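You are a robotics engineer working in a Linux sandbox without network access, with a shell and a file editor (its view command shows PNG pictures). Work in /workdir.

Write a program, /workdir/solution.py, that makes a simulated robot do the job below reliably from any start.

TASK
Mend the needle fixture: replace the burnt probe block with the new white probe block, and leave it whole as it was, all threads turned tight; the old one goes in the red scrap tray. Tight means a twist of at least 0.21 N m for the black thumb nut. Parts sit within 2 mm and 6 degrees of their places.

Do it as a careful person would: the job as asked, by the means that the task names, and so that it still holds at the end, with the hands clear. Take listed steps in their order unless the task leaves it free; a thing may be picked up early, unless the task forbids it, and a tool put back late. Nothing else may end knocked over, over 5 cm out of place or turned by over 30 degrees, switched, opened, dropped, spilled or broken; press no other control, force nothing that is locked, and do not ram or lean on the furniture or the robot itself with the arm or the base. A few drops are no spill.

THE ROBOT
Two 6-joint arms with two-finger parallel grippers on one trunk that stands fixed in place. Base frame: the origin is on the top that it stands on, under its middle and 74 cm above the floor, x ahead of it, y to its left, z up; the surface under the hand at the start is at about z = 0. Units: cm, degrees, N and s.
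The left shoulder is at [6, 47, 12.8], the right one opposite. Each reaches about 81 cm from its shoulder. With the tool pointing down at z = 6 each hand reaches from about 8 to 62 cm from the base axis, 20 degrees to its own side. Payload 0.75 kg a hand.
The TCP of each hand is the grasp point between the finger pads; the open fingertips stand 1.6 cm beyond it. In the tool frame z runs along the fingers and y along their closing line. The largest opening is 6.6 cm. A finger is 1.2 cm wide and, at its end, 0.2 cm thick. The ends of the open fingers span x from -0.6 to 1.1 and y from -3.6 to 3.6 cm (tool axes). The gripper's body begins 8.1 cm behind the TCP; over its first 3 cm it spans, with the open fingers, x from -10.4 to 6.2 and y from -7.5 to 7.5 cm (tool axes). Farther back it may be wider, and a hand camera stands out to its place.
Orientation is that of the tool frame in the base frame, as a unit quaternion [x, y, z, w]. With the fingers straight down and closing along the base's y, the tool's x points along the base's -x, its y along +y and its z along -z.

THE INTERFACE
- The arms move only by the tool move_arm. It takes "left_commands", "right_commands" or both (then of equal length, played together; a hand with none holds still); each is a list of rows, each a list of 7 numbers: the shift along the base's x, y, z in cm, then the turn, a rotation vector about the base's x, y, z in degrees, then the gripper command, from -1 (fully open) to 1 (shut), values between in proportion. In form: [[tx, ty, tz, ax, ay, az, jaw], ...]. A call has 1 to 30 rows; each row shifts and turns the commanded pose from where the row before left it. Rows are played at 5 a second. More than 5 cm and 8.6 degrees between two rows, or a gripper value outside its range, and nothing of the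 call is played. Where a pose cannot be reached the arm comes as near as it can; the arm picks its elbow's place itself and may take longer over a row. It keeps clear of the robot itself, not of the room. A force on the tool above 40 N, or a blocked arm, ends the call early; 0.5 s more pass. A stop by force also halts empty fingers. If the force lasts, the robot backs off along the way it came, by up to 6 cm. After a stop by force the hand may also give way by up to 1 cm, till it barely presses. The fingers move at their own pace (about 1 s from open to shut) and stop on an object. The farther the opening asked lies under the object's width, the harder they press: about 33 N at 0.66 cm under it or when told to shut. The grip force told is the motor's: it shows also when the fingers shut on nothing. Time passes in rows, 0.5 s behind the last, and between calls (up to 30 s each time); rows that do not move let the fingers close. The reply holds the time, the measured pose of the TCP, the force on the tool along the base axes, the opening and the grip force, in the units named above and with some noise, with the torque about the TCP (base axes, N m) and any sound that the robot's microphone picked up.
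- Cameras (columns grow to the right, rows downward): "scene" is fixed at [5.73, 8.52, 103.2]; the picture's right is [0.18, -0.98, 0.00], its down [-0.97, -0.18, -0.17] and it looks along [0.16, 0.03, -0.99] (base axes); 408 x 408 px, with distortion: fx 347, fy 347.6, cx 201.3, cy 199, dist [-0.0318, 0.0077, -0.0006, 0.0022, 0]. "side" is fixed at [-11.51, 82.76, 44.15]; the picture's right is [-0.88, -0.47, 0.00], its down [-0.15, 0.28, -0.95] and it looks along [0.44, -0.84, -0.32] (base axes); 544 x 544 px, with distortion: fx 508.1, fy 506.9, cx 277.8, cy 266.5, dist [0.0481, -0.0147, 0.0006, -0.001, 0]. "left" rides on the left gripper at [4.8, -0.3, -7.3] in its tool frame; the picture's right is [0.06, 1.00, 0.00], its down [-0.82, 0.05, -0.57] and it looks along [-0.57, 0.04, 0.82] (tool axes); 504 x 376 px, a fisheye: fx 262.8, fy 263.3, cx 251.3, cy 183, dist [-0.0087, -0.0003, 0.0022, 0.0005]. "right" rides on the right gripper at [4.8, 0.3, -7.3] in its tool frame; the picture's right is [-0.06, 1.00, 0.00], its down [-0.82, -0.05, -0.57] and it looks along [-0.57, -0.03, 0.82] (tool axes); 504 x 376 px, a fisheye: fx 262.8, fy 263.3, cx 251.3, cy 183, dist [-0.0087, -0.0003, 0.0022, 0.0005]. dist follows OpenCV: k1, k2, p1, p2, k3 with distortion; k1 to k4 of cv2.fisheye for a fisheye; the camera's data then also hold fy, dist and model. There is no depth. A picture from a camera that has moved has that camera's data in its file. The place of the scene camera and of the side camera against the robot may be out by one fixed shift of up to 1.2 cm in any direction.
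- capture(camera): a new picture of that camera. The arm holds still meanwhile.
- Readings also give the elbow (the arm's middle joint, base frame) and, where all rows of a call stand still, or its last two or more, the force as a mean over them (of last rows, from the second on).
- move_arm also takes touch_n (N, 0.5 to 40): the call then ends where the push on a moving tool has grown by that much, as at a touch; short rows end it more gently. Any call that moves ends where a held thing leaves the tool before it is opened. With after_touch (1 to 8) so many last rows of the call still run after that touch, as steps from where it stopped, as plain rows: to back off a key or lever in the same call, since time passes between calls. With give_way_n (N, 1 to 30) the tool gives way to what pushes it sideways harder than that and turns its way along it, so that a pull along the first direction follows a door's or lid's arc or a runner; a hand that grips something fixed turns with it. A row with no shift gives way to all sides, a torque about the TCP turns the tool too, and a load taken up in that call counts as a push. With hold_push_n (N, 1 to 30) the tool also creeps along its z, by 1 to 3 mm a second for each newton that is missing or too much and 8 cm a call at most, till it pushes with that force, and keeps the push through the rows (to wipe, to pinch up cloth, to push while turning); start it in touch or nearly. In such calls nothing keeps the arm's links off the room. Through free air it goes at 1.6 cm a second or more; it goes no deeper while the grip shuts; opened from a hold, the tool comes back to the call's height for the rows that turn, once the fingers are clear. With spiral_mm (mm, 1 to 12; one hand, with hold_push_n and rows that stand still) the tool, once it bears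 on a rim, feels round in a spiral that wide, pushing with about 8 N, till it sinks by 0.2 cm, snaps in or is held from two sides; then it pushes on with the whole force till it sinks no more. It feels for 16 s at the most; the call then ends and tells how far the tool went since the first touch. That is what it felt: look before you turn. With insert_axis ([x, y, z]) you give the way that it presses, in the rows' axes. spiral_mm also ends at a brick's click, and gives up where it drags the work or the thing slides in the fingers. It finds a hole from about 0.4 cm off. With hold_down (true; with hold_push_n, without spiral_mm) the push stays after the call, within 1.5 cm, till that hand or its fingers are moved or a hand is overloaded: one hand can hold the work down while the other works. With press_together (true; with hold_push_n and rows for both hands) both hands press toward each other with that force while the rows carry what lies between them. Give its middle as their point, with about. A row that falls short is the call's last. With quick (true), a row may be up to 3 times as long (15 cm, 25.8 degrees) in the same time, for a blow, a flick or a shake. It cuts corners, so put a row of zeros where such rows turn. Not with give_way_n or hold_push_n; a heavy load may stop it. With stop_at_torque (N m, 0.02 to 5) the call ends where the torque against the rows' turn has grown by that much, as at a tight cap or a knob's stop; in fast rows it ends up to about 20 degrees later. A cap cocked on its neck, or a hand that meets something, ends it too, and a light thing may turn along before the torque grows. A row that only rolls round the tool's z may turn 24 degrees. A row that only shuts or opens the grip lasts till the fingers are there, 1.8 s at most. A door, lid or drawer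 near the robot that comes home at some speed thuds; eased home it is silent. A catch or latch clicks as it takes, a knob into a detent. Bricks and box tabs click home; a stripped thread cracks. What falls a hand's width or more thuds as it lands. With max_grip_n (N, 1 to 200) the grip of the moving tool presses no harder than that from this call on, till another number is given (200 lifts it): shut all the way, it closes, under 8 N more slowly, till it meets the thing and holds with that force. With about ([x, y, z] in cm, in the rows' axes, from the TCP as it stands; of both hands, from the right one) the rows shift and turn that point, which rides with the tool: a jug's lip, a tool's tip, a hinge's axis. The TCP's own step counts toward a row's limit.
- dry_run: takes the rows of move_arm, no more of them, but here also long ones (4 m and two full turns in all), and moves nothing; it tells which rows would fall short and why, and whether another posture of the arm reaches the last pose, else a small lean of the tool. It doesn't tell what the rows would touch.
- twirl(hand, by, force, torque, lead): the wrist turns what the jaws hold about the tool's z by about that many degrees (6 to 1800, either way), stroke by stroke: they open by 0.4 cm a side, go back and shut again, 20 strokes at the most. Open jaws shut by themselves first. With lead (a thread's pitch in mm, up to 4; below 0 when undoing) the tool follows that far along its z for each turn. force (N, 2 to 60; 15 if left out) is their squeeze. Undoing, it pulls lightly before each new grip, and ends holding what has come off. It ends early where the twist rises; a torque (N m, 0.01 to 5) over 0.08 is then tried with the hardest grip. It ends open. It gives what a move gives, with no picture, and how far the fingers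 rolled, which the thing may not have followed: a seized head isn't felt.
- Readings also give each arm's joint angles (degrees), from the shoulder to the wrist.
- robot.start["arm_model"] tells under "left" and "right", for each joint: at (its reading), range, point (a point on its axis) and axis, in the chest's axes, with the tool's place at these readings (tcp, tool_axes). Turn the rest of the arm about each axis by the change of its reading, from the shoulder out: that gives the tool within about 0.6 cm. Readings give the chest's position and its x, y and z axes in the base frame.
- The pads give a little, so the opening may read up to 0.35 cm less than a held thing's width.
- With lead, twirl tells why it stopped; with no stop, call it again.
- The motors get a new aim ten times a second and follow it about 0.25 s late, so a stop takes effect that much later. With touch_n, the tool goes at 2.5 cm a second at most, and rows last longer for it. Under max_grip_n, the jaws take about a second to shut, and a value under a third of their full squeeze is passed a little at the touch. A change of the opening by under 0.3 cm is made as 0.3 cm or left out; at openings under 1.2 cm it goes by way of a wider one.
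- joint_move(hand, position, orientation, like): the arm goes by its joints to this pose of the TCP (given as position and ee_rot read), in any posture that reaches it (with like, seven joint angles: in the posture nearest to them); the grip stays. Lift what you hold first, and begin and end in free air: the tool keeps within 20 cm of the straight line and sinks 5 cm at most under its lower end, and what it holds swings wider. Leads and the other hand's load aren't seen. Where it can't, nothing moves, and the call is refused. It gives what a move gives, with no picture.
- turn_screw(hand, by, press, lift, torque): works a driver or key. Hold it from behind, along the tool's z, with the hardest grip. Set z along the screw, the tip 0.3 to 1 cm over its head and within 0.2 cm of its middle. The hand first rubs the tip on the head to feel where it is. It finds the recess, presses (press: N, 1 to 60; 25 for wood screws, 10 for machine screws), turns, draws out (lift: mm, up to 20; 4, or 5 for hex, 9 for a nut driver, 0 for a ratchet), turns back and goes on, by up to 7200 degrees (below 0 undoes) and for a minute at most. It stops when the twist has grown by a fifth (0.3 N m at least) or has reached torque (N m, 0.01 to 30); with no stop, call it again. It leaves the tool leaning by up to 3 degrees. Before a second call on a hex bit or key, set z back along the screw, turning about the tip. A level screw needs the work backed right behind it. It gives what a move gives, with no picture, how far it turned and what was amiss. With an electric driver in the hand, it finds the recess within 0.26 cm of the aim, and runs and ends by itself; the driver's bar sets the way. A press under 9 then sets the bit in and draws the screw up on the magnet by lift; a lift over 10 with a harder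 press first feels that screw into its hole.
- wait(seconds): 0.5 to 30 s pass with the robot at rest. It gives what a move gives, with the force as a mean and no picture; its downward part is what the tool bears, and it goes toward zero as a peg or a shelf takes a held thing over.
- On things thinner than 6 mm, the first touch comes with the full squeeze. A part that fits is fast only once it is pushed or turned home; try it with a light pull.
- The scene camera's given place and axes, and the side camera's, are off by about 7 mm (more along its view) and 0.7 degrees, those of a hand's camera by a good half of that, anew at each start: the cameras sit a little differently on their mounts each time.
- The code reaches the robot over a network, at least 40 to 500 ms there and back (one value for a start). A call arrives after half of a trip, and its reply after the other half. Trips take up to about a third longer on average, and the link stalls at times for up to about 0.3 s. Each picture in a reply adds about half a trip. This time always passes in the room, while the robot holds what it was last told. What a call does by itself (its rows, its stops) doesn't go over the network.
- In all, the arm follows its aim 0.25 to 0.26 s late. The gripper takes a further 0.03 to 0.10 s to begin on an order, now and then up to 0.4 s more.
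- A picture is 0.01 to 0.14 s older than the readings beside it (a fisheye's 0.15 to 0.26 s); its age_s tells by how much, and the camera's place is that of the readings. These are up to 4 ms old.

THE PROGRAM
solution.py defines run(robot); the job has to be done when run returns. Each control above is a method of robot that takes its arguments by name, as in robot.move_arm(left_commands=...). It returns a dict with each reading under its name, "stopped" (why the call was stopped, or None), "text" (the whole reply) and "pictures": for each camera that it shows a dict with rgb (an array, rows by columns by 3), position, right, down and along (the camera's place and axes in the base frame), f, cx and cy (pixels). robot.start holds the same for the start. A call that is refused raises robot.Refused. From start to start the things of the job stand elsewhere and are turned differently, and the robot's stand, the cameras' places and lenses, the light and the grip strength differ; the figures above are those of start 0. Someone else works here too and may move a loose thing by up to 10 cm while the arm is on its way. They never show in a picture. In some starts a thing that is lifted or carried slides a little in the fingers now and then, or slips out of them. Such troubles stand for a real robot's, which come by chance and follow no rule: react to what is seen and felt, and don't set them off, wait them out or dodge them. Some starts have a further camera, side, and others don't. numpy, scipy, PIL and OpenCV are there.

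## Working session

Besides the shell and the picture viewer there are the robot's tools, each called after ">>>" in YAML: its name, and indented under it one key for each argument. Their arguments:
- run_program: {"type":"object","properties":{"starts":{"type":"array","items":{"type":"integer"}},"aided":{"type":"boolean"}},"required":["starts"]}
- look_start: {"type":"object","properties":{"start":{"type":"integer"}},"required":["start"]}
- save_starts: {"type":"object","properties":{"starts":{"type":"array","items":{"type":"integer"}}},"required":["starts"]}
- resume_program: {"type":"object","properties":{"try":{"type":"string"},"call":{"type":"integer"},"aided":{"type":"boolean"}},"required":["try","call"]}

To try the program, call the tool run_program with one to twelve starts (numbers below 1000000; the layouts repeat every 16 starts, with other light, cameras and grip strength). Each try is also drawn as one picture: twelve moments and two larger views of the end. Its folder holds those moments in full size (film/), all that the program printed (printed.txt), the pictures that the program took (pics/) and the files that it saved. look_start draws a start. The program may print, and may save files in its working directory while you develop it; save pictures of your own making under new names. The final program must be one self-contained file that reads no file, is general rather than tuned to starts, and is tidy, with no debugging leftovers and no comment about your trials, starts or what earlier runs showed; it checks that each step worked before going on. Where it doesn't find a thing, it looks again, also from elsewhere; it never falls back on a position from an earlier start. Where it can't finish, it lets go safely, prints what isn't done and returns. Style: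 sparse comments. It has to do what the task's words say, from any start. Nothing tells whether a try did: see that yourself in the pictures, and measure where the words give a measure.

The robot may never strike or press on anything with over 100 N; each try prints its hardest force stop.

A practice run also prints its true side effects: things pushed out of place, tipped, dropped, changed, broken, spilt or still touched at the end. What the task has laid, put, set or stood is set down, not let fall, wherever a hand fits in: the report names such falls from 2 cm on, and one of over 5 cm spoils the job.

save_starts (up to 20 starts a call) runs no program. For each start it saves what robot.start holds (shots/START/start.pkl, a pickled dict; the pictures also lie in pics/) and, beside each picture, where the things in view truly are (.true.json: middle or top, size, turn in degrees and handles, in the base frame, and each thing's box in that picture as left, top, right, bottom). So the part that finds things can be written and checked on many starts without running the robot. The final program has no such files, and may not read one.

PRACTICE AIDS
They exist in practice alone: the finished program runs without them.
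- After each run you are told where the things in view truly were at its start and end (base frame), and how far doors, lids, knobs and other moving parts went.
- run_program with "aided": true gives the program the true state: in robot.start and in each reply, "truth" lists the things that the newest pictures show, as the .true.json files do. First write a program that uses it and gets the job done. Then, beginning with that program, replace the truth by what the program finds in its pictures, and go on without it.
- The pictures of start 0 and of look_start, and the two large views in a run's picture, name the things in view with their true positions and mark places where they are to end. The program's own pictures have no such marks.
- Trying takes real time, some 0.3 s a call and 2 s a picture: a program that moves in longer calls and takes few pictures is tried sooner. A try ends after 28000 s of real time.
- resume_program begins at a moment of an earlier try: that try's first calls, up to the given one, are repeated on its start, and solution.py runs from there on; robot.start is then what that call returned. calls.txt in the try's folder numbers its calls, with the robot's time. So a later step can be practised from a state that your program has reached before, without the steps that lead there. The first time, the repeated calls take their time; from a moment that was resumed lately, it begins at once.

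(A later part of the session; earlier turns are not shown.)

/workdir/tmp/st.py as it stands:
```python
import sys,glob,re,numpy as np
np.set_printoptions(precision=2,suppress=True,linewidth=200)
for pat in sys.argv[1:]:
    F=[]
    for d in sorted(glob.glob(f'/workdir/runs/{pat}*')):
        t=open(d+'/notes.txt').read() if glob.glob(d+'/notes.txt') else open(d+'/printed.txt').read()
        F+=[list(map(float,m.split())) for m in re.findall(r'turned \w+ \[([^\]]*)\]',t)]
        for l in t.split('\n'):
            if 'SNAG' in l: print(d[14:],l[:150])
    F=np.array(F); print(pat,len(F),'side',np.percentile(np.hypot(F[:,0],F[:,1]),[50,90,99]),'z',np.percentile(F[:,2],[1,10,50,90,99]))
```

>>> run_program:
  starts: [64,67,71,72,73,74,75,76,77,78,79,80]
  aided: true

```text
start 64: the program ran to its end; ended at 882 s after 423 calls; force stops 0; side effects: none; picture: runs/023_start64/film.png
truly, at the start (base frame, cm): needle fixture middle [28.0, 20.5, 3.5], turned -90.0 degrees; blue probe block middle [27.7, 25.5, 3.9], turned -90.0 degrees; white probe block middle [20.7, 0.4, 2.1], turned -17.0 degrees; yellow probe block middle [27.7, 15.5, 3.9], turned -90.0 degrees; green guide plate middle [27.7, 20.5, 4.3], turned -90.0 degrees; black thumb nut middle [27.7, 29.3, 6.4], turned -90.0 degrees; black thumb nut middle [27.7, 11.7, 6.4], turned -90.0 degrees; burnt probe block middle [27.7, 20.5, 3.9], turned -90.0 degrees; red scrap tray top [21.9, -22.4, 0.4], turned -136.0 degrees; red scrap tray middle [21.9, -22.4, 1.4], turned -136.0 degrees; fixture leaflet middle [51.0, 3.0, 13.3], turned -94.0 degrees; needle bin middle [58.5, 57.0, 3.0], turned -90.0 degrees
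truly, at the end (base frame, cm): needle fixture middle [27.6, 20.6, 3.5], turned -88.0 degrees; blue probe block middle [27.1, 25.6, 3.9], turned -88.0 degrees; white probe block middle [27.2, 20.6, 3.9], turned -88.0 degrees; yellow probe block middle [27.4, 15.6, 3.9], turned -88.0 degrees; green guide plate middle [27.2, 20.5, 4.3], turned -88.0 degrees; black thumb nut middle [27.0, 29.4, 6.4], turned 138.0 degrees; black thumb nut middle [27.5, 11.8, 6.4], turned -2.0 degrees; burnt probe block middle [22.5, -22.3, 2.5], turned -136.0 degrees; red scrap tray top [21.9, -22.4, 0.4], turned -136.0 degrees; red scrap tray middle [21.9, -22.4, 1.4], turned -136.0 degrees; needle bin middle [58.5, 57.0, 3.0], turned -90.0 degrees
stopped in row 7 (left hand): the held thing left the tool; the commanded pose is now the measured one
nut tightened to 0.37 N m as read
nut tightened to 0.39 N m as read
ALL DONE

start 67: the program ran to its end; ended at 759 s after 479 calls; force stops 0; side effects: none; picture: runs/023_start67/film.png
truly, at the start (base frame, cm): needle fixture middle [30.1, 7.6, 3.5], turned -97.0 degrees; blue probe block middle [30.3, 12.6, 3.9], turned -97.0 degrees; white probe block middle [17.9, -17.5, 2.1], turned -36.0 degrees; yellow probe block middle [29.1, 2.6, 3.9], turned -97.0 degrees; green guide plate middle [29.7, 7.6, 4.3], turned -97.0 degrees; black thumb nut middle [30.8, 16.3, 6.4], turned -97.0 degrees; black thumb nut middle [28.7, -1.1, 6.4], turned -97.0 degrees; burnt probe block middle [29.7, 7.6, 3.9], turned -97.0 degrees; red scrap tray top [3.0, -12.2, 0.4], turned -2.0 degrees; fixture leaflet middle [51.0, 1.0, 13.3], turned -97.0 degrees; red scrap tray middle [3.0, -12.2, 1.4], turned -2.0 degrees
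truly, at the end (base frame, cm): needle fixture middle [29.7, 7.8, 3.5], turned -95.0 degrees; blue probe block middle [29.7, 12.8, 3.9], turned -95.0 degrees; white probe block middle [29.3, 7.8, 3.9], turned -95.0 degrees; yellow probe block middle [28.9, 2.8, 3.9], turned -95.0 degrees; green guide plate middle [29.3, 7.8, 4.3], turned -95.0 degrees; black thumb nut middle [30.0, 16.6, 6.4], turned 75.0 degrees; black thumb nut middle [28.6, -1.0, 6.4], turned 21.0 degrees; burnt probe block middle [1.9, -13.4, 2.5], turned -2.0 degrees; red scrap tray top [3.0, -12.2, 0.4], turned -2.0 degrees; needle bin middle [58.5, 47.0, 3.0], turned -90.0 degrees; red scrap tray middle [3.0, -12.2, 1.4], turned -2.0 degrees
the hand did not come to rest over the tray
the hand did not come to rest over the tray
nut tightened to 0.40 N m as read
nut tightened to 0.38 N m as read
ALL DONE

start 71: the program ran to its end; ended at 671 s after 413 calls; force stops 0; side effects: none; picture: runs/023_start71/film.png
truly, at the start (base frame, cm): needle fixture middle [36.6, 2.5, 3.5], turned -85.0 degrees; blue probe block middle [35.8, 7.4, 3.9], turned -85.0 degrees; white probe block middle [26.5, -13.2, 2.1], turned 135.0 degrees; yellow probe block middle [36.7, -2.5, 3.9], turned -85.0 degrees; green guide plate middle [36.3, 2.5, 4.3], turned -85.0 degrees; black thumb nut middle [35.4, 11.2, 6.4], turned -85.0 degrees; black thumb nut middle [37.1, -6.3, 6.4], turned -85.0 degrees; burnt probe block middle [36.3, 2.5, 3.9], turned -85.0 degrees; red scrap tray top [14.3, 0.5, 0.4], turned -13.0 degrees; fixture leaflet middle [60.1, -8.8, 13.3], turned -89.0 degrees; red scrap tray middle [14.3, 0.5, 1.4], turned -13.0 degrees
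truly, at the end (base frame, cm): needle fixture middle [36.6, 2.4, 3.5], turned -86.0 degrees; blue probe block middle [35.9, 7.4, 3.9], turned -86.0 degrees; white probe block middle [36.2, 2.4, 3.9], turned 94.0 degrees; yellow probe block middle [36.6, -2.6, 3.9], turned -86.0 degrees; green guide plate middle [36.1, 2.4, 4.3], turned -86.0 degrees; black thumb nut middle [35.6, 11.2, 6.4], turned 96.0 degrees; black thumb nut middle [36.8, -6.4, 6.4], turned 46.0 degrees; burnt probe block middle [15.7, 0.3, 2.5], turned -103.0 degrees; red scrap tray top [14.3, 0.5, 0.4], turned -13.0 degrees; needle bin middle [63.5, 52.0, 3.0], turned -90.0 degrees
nut tightened to 0.40 N m as read
nut tightened to 0.44 N m as read
ALL DONE

start 72: the program ran to its end; ended at 768 s after 401 calls; force stops 0; side effects: none; picture: runs/023_start72/film.png
truly, at the start (base frame, cm): needle fixture middle [35.8, 15.2, 3.5], turned -102.0 degrees; blue probe block middle [36.5, 20.1, 3.9], turned -102.0 degrees; white probe block middle [20.4, -5.5, 2.1], turned -49.0 degrees; yellow probe block middle [34.3, 10.3, 3.9], turned -102.0 degrees; green guide plate middle [35.4, 15.2, 4.3], turned -102.0 degrees; black thumb nut middle [37.3, 23.8, 6.4], turned -102.0 degrees; black thumb nut middle [33.5, 6.6, 6.4], turned -102.0 degrees; burnt probe block middle [35.4, 15.2, 3.9], turned -102.0 degrees; red scrap tray top [15.8, 8.2, 0.4], turned 94.0 degrees; fixture leaflet middle [56.9, 6.4, 13.3], turned -85.0 degrees; red scrap tray middle [15.8, 8.2, 1.4], turned 94.0 degrees
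truly, at the end (base frame, cm): needle fixture middle [35.9, 15.2, 3.5], turned -103.0 degrees; blue probe block middle [36.7, 20.2, 3.9], turned -103.0 degrees; white probe block middle [35.6, 15.3, 3.9], turned -104.0 degrees; yellow probe block middle [34.4, 10.5, 3.9], turned -103.0 degrees; green guide plate middle [35.5, 15.4, 4.3], turned -103.0 degrees; black thumb nut middle [37.6, 23.9, 6.4], turned 43.0 degrees; black thumb nut middle [33.5, 6.8, 6.4], turned -157.0 degrees; burnt probe block middle [15.7, 7.4, 2.5], turned -86.0 degrees; red scrap tray top [15.8, 8.2, 0.4], turned 94.0 degrees; red scrap tray middle [15.8, 8.2, 1.4], turned 94.0 degrees
nut tightened to 0.44 N m as read
nut tightened to 0.41 N m as read
ALL DONE

start 73: the program ran to its end; ended at 764 s after 432 calls; force stops 0; side effects: none; picture: runs/023_start73/film.png
truly, at the start (base frame, cm): needle fixture middle [27.1, 15.4, 3.5], turned -56.0 degrees; blue probe block middle [24.0, 19.4, 3.9], turned -56.0 degrees; white probe block middle [27.7, -7.4, 2.1], turned -104.0 degrees; yellow probe block middle [29.6, 11.1, 3.9], turned -56.0 degrees; green guide plate middle [26.8, 15.2, 4.3], turned -56.0 degrees; black thumb nut middle [21.9, 22.5, 6.4], turned -56.0 degrees; black thumb nut middle [31.8, 7.9, 6.4], turned -56.0 degrees; burnt probe block middle [26.8, 15.2, 3.9], turned -56.0 degrees; red scrap tray top [15.5, -12.6, 0.4], turned -141.0 degrees; fixture leaflet middle [51.7, 8.4, 13.3], turned -94.0 degrees; red scrap tray middle [15.5, -12.6, 1.4], turned -141.0 degrees
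truly, at the end (base frame, cm): needle fixture middle [26.9, 15.7, 3.5], turned -56.0 degrees; blue probe block middle [23.8, 19.6, 3.9], turned -56.0 degrees; white probe block middle [26.5, 15.5, 3.9], turned -56.0 degrees; yellow probe block middle [29.4, 11.4, 3.9], turned -56.0 degrees; green guide plate middle [26.6, 15.5, 4.3], turned -56.0 degrees; black thumb nut middle [21.6, 22.8, 6.4], turned 164.0 degrees; black thumb nut middle [31.5, 8.2, 6.4], turned 24.0 degrees; burnt probe block middle [15.3, -13.0, 2.5], turned -51.0 degrees; red scrap tray top [15.5, -12.6, 0.4], turned -141.0 degrees; needle bin middle [58.5, 57.0, 3.0], turned -90.0 degrees; red scrap tray middle [15.5, -12.6, 1.4], turned -141.0 degrees; fixture leaflet middle [51.7, 8.4, 13.3], turned -94.0 degrees
nut tightened to 0.46 N m as read
nut tightened to 0.41 N m as read
ALL DONE

start 74: the program ran to its end; ended at 740 s after 428 calls; force stops 0; side effects: none; picture: runs/023_start74/film.png
truly, at the start (base frame, cm): needle fixture middle [35.7, 10.3, 3.5], turned -92.0 degrees; blue probe block middle [35.6, 15.3, 3.9], turned -92.0 degrees; white probe block middle [11.8, -27.7, 2.1], turned -170.0 degrees; yellow probe block middle [35.2, 5.3, 3.9], turned -92.0 degrees; green guide plate middle [35.4, 10.3, 4.3], turned -92.0 degrees; black thumb nut middle [35.8, 19.1, 6.4], turned -92.0 degrees; black thumb nut middle [35.0, 1.5, 6.4], turned -92.0 degrees; burnt probe block middle [35.4, 10.3, 3.9], turned -92.0 degrees; red scrap tray top [26.7, -16.2, 0.4], turned -9.0 degrees; red scrap tray middle [26.7, -16.2, 1.4], turned -9.0 degrees; fixture leaflet middle [55.0, 4.6, 13.3], turned -85.0 degrees
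truly, at the end (base frame, cm): needle fixture middle [35.6, 10.3, 3.5], turned -93.0 degrees; blue probe block middle [35.5, 15.3, 3.9], turned -93.0 degrees; white probe block middle [35.3, 10.3, 3.9], turned 87.0 degrees; yellow probe block middle [35.1, 5.3, 3.9], turned -93.0 degrees; green guide plate middle [35.2, 10.3, 4.3], turned -93.0 degrees; black thumb nut middle [35.7, 19.1, 6.4], turned 79.0 degrees; black thumb nut middle [34.9, 1.5, 6.4], turned -110.0 degrees; burnt probe block middle [26.6, -16.0, 2.5], turned -99.0 degrees; red scrap tray top [26.7, -16.2, 0.4], turned -9.0 degrees; red scrap tray middle [26.7, -16.2, 1.4], turned -9.0 degrees
nut tightened to 0.39 N m as read
nut tightened to 0.37 N m as read
ALL DONE

start 75: the program ran to its end; ended at 752 s after 417 calls; force stops 0; side effects: none; picture: runs/023_start75/film.png
truly, at the start (base frame, cm): needle fixture middle [33.7, 22.3, 3.5], turned -120.0 degrees; blue probe block middle [35.9, 26.8, 3.9], turned -120.0 degrees; white probe block middle [23.5, -8.8, 2.1], turned -4.0 degrees; yellow probe block middle [30.9, 18.2, 3.9], turned -120.0 degrees; green guide plate middle [33.4, 22.5, 4.3], turned -120.0 degrees; black thumb nut middle [37.9, 30.1, 6.4], turned -120.0 degrees; black thumb nut middle [29.0, 14.9, 6.4], turned -120.0 degrees; burnt probe block middle [33.4, 22.5, 3.9], turned -120.0 degrees; red scrap tray top [31.3, 1.0, 0.4], turned -10.0 degrees; red scrap tray middle [31.3, 1.0, 1.4], turned -10.0 degrees; fixture leaflet middle [59.5, 3.6, 13.3], turned -84.0 degrees
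truly, at the end (base frame, cm): needle fixture middle [33.5, 22.6, 3.5], turned -119.0 degrees; blue probe block middle [35.5, 27.2, 3.9], turned -119.0 degrees; white probe block middle [33.2, 22.8, 3.9], turned 61.0 degrees; yellow probe block middle [30.8, 18.4, 3.9], turned -119.0 degrees; green guide plate middle [33.2, 22.8, 4.3], turned -119.0 degrees; black thumb nut middle [37.4, 30.5, 6.4], turned -174.0 degrees; black thumb nut middle [28.9, 15.0, 6.4], turned -39.0 degrees; burnt probe block middle [31.4, 1.0, 2.5], turned -100.0 degrees; red scrap tray top [31.3, 1.0, 0.4], turned -10.0 degrees; needle bin middle [63.5, 57.0, 3.0], turned -90.0 degrees
nut tightened to 0.45 N m as read
nut tightened to 0.46 N m as read
ALL DONE

start 76: the program ran to its end; ended at 776 s after 384 calls; force stops 0; side effects: none; picture: runs/023_start76/film.png
truly, at the start (base frame, cm): needle fixture middle [38.0, 10.9, 3.5], turned -80.0 degrees; blue probe block middle [36.8, 15.7, 3.9], turned -80.0 degrees; white probe block middle [25.2, -6.4, 2.1], turned 119.0 degrees; yellow probe block middle [38.5, 5.9, 3.9], turned -80.0 degrees; green guide plate middle [37.7, 10.8, 4.3], turned -80.0 degrees; black thumb nut middle [36.2, 19.5, 6.4], turned -80.0 degrees; black thumb nut middle [39.2, 2.1, 6.4], turned -80.0 degrees; burnt probe block middle [37.7, 10.8, 3.9], turned -80.0 degrees; red scrap tray top [19.5, 12.5, 0.4], turned 60.0 degrees; red scrap tray middle [19.5, 12.5, 1.4], turned 60.0 degrees; fixture leaflet middle [60.1, -2.8, 13.3], turned -85.0 degrees
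truly, at the end (base frame, cm): needle fixture middle [37.9, 10.7, 3.5], turned -81.0 degrees; blue probe block middle [36.8, 15.6, 3.9], turned -81.0 degrees; white probe block middle [37.5, 10.7, 3.9], turned 99.0 degrees; yellow probe block middle [38.3, 5.7, 3.9], turned -81.0 degrees; green guide plate middle [37.5, 10.6, 4.3], turned -81.0 degrees; black thumb nut middle [36.2, 19.3, 6.4], turned 79.0 degrees; black thumb nut middle [38.9, 1.9, 6.4], turned -72.0 degrees; burnt probe block middle [19.9, 13.2, 2.5], turned -120.0 degrees; red scrap tray top [19.5, 12.4, 0.4], turned 60.0 degrees; red scrap tray middle [19.5, 12.4, 1.4], turned 60.0 degrees
nut tightened to 0.43 N m as read
nut tightened to 0.39 N m as read
ALL DONE

start 77: the program ran to its end; ended at 790 s after 463 calls; force stops 0; side effects: none; picture: runs/023_start77/film.png
truly, at the start (base frame, cm): needle fixture middle [28.4, 8.3, 3.5], turned -135.0 degrees; blue probe block middle [31.7, 12.1, 3.9], turned -135.0 degrees; white probe block middle [17.3, -24.1, 2.1], turned -89.0 degrees; yellow probe block middle [24.5, 5.1, 3.9], turned -135.0 degrees; green guide plate middle [28.1, 8.6, 4.3], turned -135.0 degrees; black thumb nut middle [34.4, 14.8, 6.4], turned -135.0 degrees; black thumb nut middle [21.8, 2.4, 6.4], turned -135.0 degrees; burnt probe block middle [28.1, 8.6, 3.9], turned -135.0 degrees; red scrap tray top [34.5, -15.7, 0.4], turned 95.0 degrees; red scrap tray middle [34.5, -15.7, 1.4], turned 95.0 degrees; fixture leaflet middle [53.7, -0.3, 13.3], turned -93.0 degrees
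truly, at the end (base frame, cm): needle fixture middle [28.2, 8.5, 3.5], turned -135.0 degrees; blue probe block middle [31.5, 12.3, 3.9], turned -135.0 degrees; white probe block middle [27.9, 8.8, 3.9], turned -136.0 degrees; yellow probe block middle [24.4, 5.3, 3.9], turned -135.0 degrees; green guide plate middle [27.9, 8.7, 4.3], turned -135.0 degrees; black thumb nut middle [34.2, 15.0, 6.4], turned 86.0 degrees; black thumb nut middle [21.7, 2.6, 6.4], turned -150.0 degrees; burnt probe block middle [34.3, -14.9, 2.5], turned 95.0 degrees; red scrap tray top [34.5, -15.7, 0.4], turned 95.0 degrees; red scrap tray middle [34.5, -15.7, 1.4], turned 95.0 degrees; needle bin middle [58.5, 47.0, 3.0], turned -90.0 degrees
nut tightened to 0.43 N m as read
nut tightened to 0.42 N m as read
ALL DONE

start 78: the program ran to its end; ended at 768 s after 458 calls; force stops 0; side effects: none; picture: runs/023_start78/film.png
truly, at the start (base frame, cm): needle fixture middle [28.9, 15.3, 3.5], turned -131.0 degrees; blue probe block middle [31.9, 19.3, 3.9], turned -131.0 degrees; white probe block middle [26.5, -18.7, 2.1], turned -132.0 degrees; yellow probe block middle [25.4, 11.7, 3.9], turned -131.0 degrees; green guide plate middle [28.7, 15.5, 4.3], turned -131.0 degrees; black thumb nut middle [34.4, 22.2, 6.4], turned -131.0 degrees; black thumb nut middle [22.9, 8.8, 6.4], turned -131.0 degrees; burnt probe block middle [28.7, 15.5, 3.9], turned -131.0 degrees; red scrap tray top [10.3, -16.3, 0.4], turned 69.0 degrees; fixture leaflet middle [53.6, 4.4, 13.3], turned -84.0 degrees; red scrap tray middle [10.3, -16.3, 1.4], turned 69.0 degrees
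truly, at the end (base frame, cm): needle fixture middle [28.3, 15.9, 3.5], turned -130.0 degrees; blue probe block middle [31.2, 20.0, 3.9], turned -130.0 degrees; white probe block middle [28.1, 16.1, 3.9], turned -130.0 degrees; yellow probe block middle [24.8, 12.3, 3.9], turned -130.0 degrees; green guide plate middle [28.1, 16.1, 4.3], turned -130.0 degrees; black thumb nut middle [33.7, 22.9, 6.4], turned 169.0 degrees; black thumb nut middle [22.4, 9.4, 6.4], turned 175.0 degrees; burnt probe block middle [10.2, -16.7, 2.5], turned 159.0 degrees; red scrap tray top [10.4, -16.3, 0.4], turned 69.0 degrees; red scrap tray middle [10.4, -16.3, 1.4], turned 69.0 degrees; needle bin middle [58.5, 57.0, 3.0], turned -90.0 degrees
stopped in row 8 (right hand): the arm was blocked; the commanded pose is now the measured one
nut tightened to 0.43 N m as read
nut tightened to 0.41 N m as read
ALL DONE

start 79: the program ran to its end; ended at 679 s after 414 calls; force stops 0; side effects: none; picture: runs/023_start79/film.png
truly, at the start (base frame, cm): needle fixture middle [34.4, -3.1, 3.5], turned -94.0 degrees; blue probe block middle [34.3, 2.0, 3.9], turned -94.0 degrees; white probe block middle [4.7, -11.4, 2.1], turned -160.0 degrees; yellow probe block middle [33.7, -8.0, 3.9], turned -94.0 degrees; green guide plate middle [34.0, -3.0, 4.3], turned -94.0 degrees; black thumb nut middle [34.6, 5.8, 6.4], turned -94.0 degrees; black thumb nut middle [33.5, -11.8, 6.4], turned -94.0 degrees; burnt probe block middle [34.0, -3.0, 3.9], turned -94.0 degrees; red scrap tray top [17.8, -6.1, 0.4], turned -121.0 degrees; fixture leaflet middle [60.7, -2.9, 13.3], turned -89.0 degrees; red scrap tray middle [17.8, -6.1, 1.4], turned -121.0 degrees
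truly, at the end (base frame, cm): needle fixture middle [34.1, -2.9, 3.5], turned -92.0 degrees; blue probe block middle [34.0, 2.1, 3.9], turned -92.0 degrees; white probe block middle [33.8, -2.9, 3.9], turned -92.0 degrees; yellow probe block middle [33.6, -7.9, 3.9], turned -92.0 degrees; green guide plate middle [33.8, -2.8, 4.3], turned -93.0 degrees; black thumb nut middle [34.2, 5.9, 6.4], turned 41.0 degrees; black thumb nut middle [33.4, -11.7, 6.4], turned 35.0 degrees; burnt probe block middle [17.5, -6.5, 2.5], turned -121.0 degrees; red scrap tray top [17.9, -6.1, 0.4], turned -121.0 degrees; needle bin middle [63.5, 42.0, 3.0], turned -90.0 degrees; red scrap tray middle [17.9, -6.1, 1.4], turned -121.0 degrees
nut tightened to 0.38 N m as read
nut tightened to 0.37 N m as read
ALL DONE

start 80: the program ran to its end; ended at 787 s after 415 calls; force stops 0; side effects: none; picture: runs/023_start80/film.png
truly, at the start (base frame, cm): needle fixture middle [28.0, 20.5, 3.5], turned -90.0 degrees; blue probe block middle [27.7, 25.5, 3.9], turned -90.0 degrees; white probe block middle [20.7, 0.4, 2.1], turned -17.0 degrees; yellow probe block middle [27.7, 15.5, 3.9], turned -90.0 degrees; green guide plate middle [27.7, 20.5, 4.3], turned -90.0 degrees; black thumb nut middle [27.7, 29.3, 6.4], turned -90.0 degrees; black thumb nut middle [27.7, 11.7, 6.4], turned -90.0 degrees; burnt probe block middle [27.7, 20.5, 3.9], turned -90.0 degrees; red scrap tray top [21.9, -22.4, 0.4], turned -136.0 degrees; red scrap tray middle [21.9, -22.4, 1.4], turned -136.0 degrees; fixture leaflet middle [51.0, 3.0, 13.3], turned -94.0 degrees; needle bin middle [58.5, 57.0, 3.0], turned -90.0 degrees
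truly, at the end (base frame, cm): needle fixture middle [27.7, 20.5, 3.5], turned -89.0 degrees; blue probe block middle [27.3, 25.5, 3.9], turned -89.0 degrees; white probe block middle [27.4, 20.6, 3.9], turned -89.0 degrees; yellow probe block middle [27.5, 15.5, 3.9], turned -89.0 degrees; green guide plate middle [27.4, 20.4, 4.3], turned -89.0 degrees; black thumb nut middle [27.2, 29.3, 6.4], turned 143.0 degrees; black thumb nut middle [27.5, 11.7, 6.4], turned -41.0 degrees; burnt probe block middle [22.3, -22.2, 2.5], turned -136.0 degrees; red scrap tray top [21.9, -22.4, 0.4], turned -136.0 degrees; red scrap tray middle [21.9, -22.4, 1.4], turned -136.0 degrees; needle bin middle [58.5, 57.0, 3.0], turned -90.0 degrees
nut tightened to 0.41 N m as read
nut tightened to 0.40 N m as read
ALL DONE
```

```bash
cd /workdir; python3 tmp/st.py 023 | tail -1; echo == 64; grep -B6 -A9 "SNAG" runs/023_start64/notes.txt | cut -c1-200; echo == 78; grep -B6 -A5 "SNAG" runs/023_start78/notes.txt | cut -c1-200; echo == 67; grep "tray" runs/023_start67/notes.txt | cut -c1-150
```

```text
023 449 side [2.06 4.5  7.15] z [-6.35 -3.    0.3   4.6   8.2 ]
== 64
MARK 7 call 233
[233 497] ===== put the plate back
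[236 503] loose guide plate 0 206 0.90 [  3.98  20.12   0.05 -89.83   0.71]
[239 509] loose guide plate 0 225 0.99 [  4.    19.99  -0.03 -89.81   0.28]
[241 512] loose guide plate 0 216 0.98 [  4.    19.98  -0.02 -89.66   0.32]
[244 517] held 205 0.98 [-0.08 -0.01 -0.05 -0.   -0.15 -0.03]
[245 521] SNAG stopped in row 7 (left hand): the held thing left the tool; the commanded pose is now the measured one
      truth needl[28.0, 20.5, 3.5]-90/0 white[27.6, 20.5, 3.9]-90/0 green[14.3, 19.3, 1.3]-72/0 black[12.0, 23.1, 0.8]-32/0 black[11.7, 13.6, 0.8]-23/0 burnt[22.5, -22.3, 2.5]-136/0
[250 528] loose guide plate 0.56 132 0.79 [ 15.8   14.51  -0.07 -71.82   0.38]
[253 533] loose guide plate 0 115 0.50 [ 15.94  14.63   0.03 -71.78   0.35]
[253 533] loose guide plate 0.58 142 0.88 [ 14.37  19.38   0.04 -71.78   0.39]
[255 536] loose guide plate 0 210 0.91 [ 14.27  19.29   0.06 -71.78   0.54]
[259 543] loose guide plate 0 223 0.99 [ 14.33  19.2   -0.01 -71.75   0.38]
[261 546] loose guide plate 0 215 0.97 [ 14.35  19.19  -0.03 -71.72   0.33]
[264 550] held 209 1.00 [-0.16 -0.01 -0.09  0.    0.49 -0.04]
[266 553] held 189 0.90 [-0.16 -0.01 -0.09  0.    0.45 -0.03]
== 78
[234 411] held 61 0.88 [ 0.01 -0.   -0.09 -0.26  0.93  0.04]
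[234 411] tray 95 1.00 [ 10.54 -15.99  -0.16  65.2    0.06] [0.02 0.02]
[236 415] sink 0 0.95 [-0.08 -0.19  0.91 -0.33  0.08 -0.11] [-0.1 -0.1  1.9]
[237 417] sink 0 0.00 [-0.05 -0.12  0.36  0.26  0.05 -0.24] [-0.4 -1.1 13.7]
MARK 6 call 239
[239 420] ===== fit the white block
[240 423] SNAG stopped in row 8 (right hand): the arm was blocked; the commanded pose is now the measured one
      truth needl[28.9, 15.3, 3.5]-131/0 white[23.7, -6.3, 2.1]-147/0 green[28.5, 36.9, 1.3]-161/0 black[17.2, 25.1, 0.8]-58/0 black[11.1, 18.0, 0.8]171/0 burnt[10.2, -16.7, 2.5]159/0
[246 433] loose white block 0 116 1.00 [23.65 -6.32 -0.09 32.09  0.17]
[250 438] loose white block 0 109 0.96 [23.64 -6.26 -0.08 31.75  0.56]
[252 440] loose white block 0 111 0.96 [23.68 -6.26 -0.05 32.26  0.16]
[255 443] held 67 0.91 [ 0.1  -0.01 -0.04 -0.    0.   -0.01]
== 67
[0 0] ===== find the fixture and the tray
[234 384] tray 68 0.97 [  2.69 -11.68  -0.02 176.89   0.69] [0.04 0.03]
[236 386] tray 56 0.98 [  2.69 -11.77  -0.01 176.93   0.64] [2.   0.02]
[238 388] tray 56 0.88 [  2.68 -11.75   0.01 176.8    0.65] [2.   0.02]
[239 388] tray 54 0.84 [  2.68 -11.74   0.04 176.78   0.69] [2.   0.03]
[240 388] tray 54 0.84 [  2.68 -11.72   0.05 176.81   0.64] [2.   0.03]
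[240 388] SNAG the hand did not come to rest over the tray
[244 393] tray 63 0.94 [  2.71 -11.72  -0.03 176.9    0.52] [0.05 0.03]
[246 395] tray 55 0.85 [  2.71 -11.75   0.03 176.87   0.52] [2.   0.02]
[247 395] tray 55 0.86 [  2.71 -11.74   0.06 176.89   0.52] [2.   0.02]
[248 395] tray 55 0.87 [  2.71 -11.72   0.08 176.93   0.57] [2.   0.02]
[249 395] tray 54 0.87 [  2.71 -11.7    0.1  176.9    0.5 ] [2.   0.02]
[249 395] SNAG the hand did not come to rest over the tray
[253 400] tray 65 0.96 [  2.73 -11.75   0.01 176.95   0.7 ] [0.06 0.03]
[255 403] tray 55 0.85 [  2.73 -11.8    0.01 176.87   0.62] [2.   0.02]
[256 403] tray 55 0.86 [  2.67 -11.74   0.09 176.84   0.59] [0.07 0.02]
```

```bash
cd /workdir && cat mk.sh && wc -l dev/*.py && cat dev/base.py dev/ex.py dev/main.py
```

```text
#!/bin/bash
cd /workdir; (echo "import cv2"; cat dev/base.py dev/kin.py dev/vis.py dev/parts.py dev/find.py dev/arm.py dev/job.py dev/ex.py dev/main.py) > solution.py
[ -n "$1" ] && sed -i "s|^RESUME = None|RESUME = '$1'|" solution.py
python3 -c "import solution" ; date
    17 dev/an1.py
   215 dev/arm.py
    32 dev/base.py
    57 dev/dbg.py
    27 dev/dims2.py
    29 dev/e1.py
    61 dev/e10.py
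    58 dev/e2.py
    41 dev/e3.py
    28 dev/e4.py
    48 dev/e5.py
    24 dev/e6.py
    31 dev/e7.py
    28 dev/e8.py
    64 dev/e9.py
    19 dev/ex.py
   117 dev/find.py
    25 dev/fing.py
    71 dev/fing2.py
    44 dev/fixba.py
   801 dev/job.py
    84 dev/kin.py
    25 dev/main.py
    11 dev/off.py
   101 dev/parts.py
    31 dev/replay.py
    26 dev/rp.py
    10 dev/sub.py
    21 dev/t.py
   234 dev/vis.py
  2380 total
import pickle, time
import numpy as np
from scipy.spatial.transform import Rotation as Rot

class Log:
    def __init__(s, robot):
        s.r = robot; s.start = robot.start; s.Refused = robot.Refused; s.log = [('start', {}, robot.start)]; s.last = robot.start
    def __getattr__(s, name):
        def f(**k):
            try:
                out = getattr(s.r, name)(**k)
            except s.Refused as e:
                print('REFUSED', name, e); raise
            s.log.append((name, k, out))
            if 'left_position' in out: s.last = out
            return out
        return f
    def save(s):
        pickle.dump(s.log, open('log.pkl', 'wb')); open('notes.txt', 'w').write('\n'.join(NOTES) + '\n')

    def mark(s, name, state):
        import copyreg, io
        f = io.BytesIO(); p = pickle.Pickler(f); p.persistent_id = lambda o: 'link' if o is s else (o.__name__ if isinstance(o, (type, type(thing))) and globals().get(o.__name__) is o else None)
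        p.dump(state); open(f'mark_{name}.pkl', 'wb').write(f.getvalue())
        say('MARK', name, 'call', s.before + len(s.log) - 1)
    def restore(s, path):
        u = pickle.Unpickler(open(path, 'rb')); u.persistent_load = lambda i: s if i == 'link' else globals()[i]
        return u.load()
    before = 0

def thing(o, name):
    return [t for t in o['truth'] if t['name'] == name and 'centre' in t]
np.set_printoptions(precision=2, suppress=True, linewidth=200)
LINK = [None]
NOTES = []
def say(*a):
    NOTES.append(' '.join(map(str, a)))
def dg(g):
    return np.r_[g[:3], np.degrees(g[3:])]
def note(*a):
    def f(x):
        if isinstance(x, np.ndarray) and x.shape == (4, 4): return str(np.r_[x[:3, 3], np.degrees(yaw_of(x)), lean(x)])
        return f'{x:.2f}' if isinstance(x, (float, np.floating)) else str(x)
    r = LINK[0]
    say(f'[{r.before + len(r.log) - 1} {r.last["time_s"]:.0f}]', *map(f, a))
def truth(a, names=('black thumb nut', 'green guide plate', 'burnt probe block', 'white probe block', 'needle fixture')):
    if 'truth' not in a.link.start: return
    o = a.link.capture(camera=a.hand)
    say('      truth', ' '.join(f"{t['name'][:5]}{t['centre']}{t['yaw']:.0f}/{t['tilt']}" for t in o.get('truth', []) if t['name'] in names and 'centre' in t))
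def MARK(job, name):
    pass
RESUME = None
AIDED = True
def run(robot):
    r = LINK[0] = Log(robot)
    try:
        first = 0
        if RESUME:
            job, first, r.before = r.restore('/workdir/runs/' + RESUME + '.pkl')
            s0 = r.start; r.start = pickle.load(open(f'/workdir/shots/0/start.pkl', 'rb')); fresh = Job(r); r.start = s0
            for a, b in zip(job.parts, fresh.parts):
                for k, v in vars(b).items():
                    if k not in ('pose', 'turn', 'state', 'measured') or not hasattr(a, k): setattr(a, k, v)
            for k, v in vars(fresh).items():
                if not hasattr(job, k): setattr(job, k, v)
            r.start = dict(r.start, truth=[]) if AIDED else r.start
        else:
            job = Job(r)
        for i, (name, step, *args) in list(enumerate(job.steps()))[first:]:
            note('=====', name)
            if not job.attempt(step, *args):
                print('NOT DONE', name); job.attempt(job.withdraw); return
            r.mark(str(i + 1), (job, i + 1, r.before + len(r.log) - 1))
        job.attempt(job.withdraw); print('ALL DONE')
    finally:
        r.save()
```

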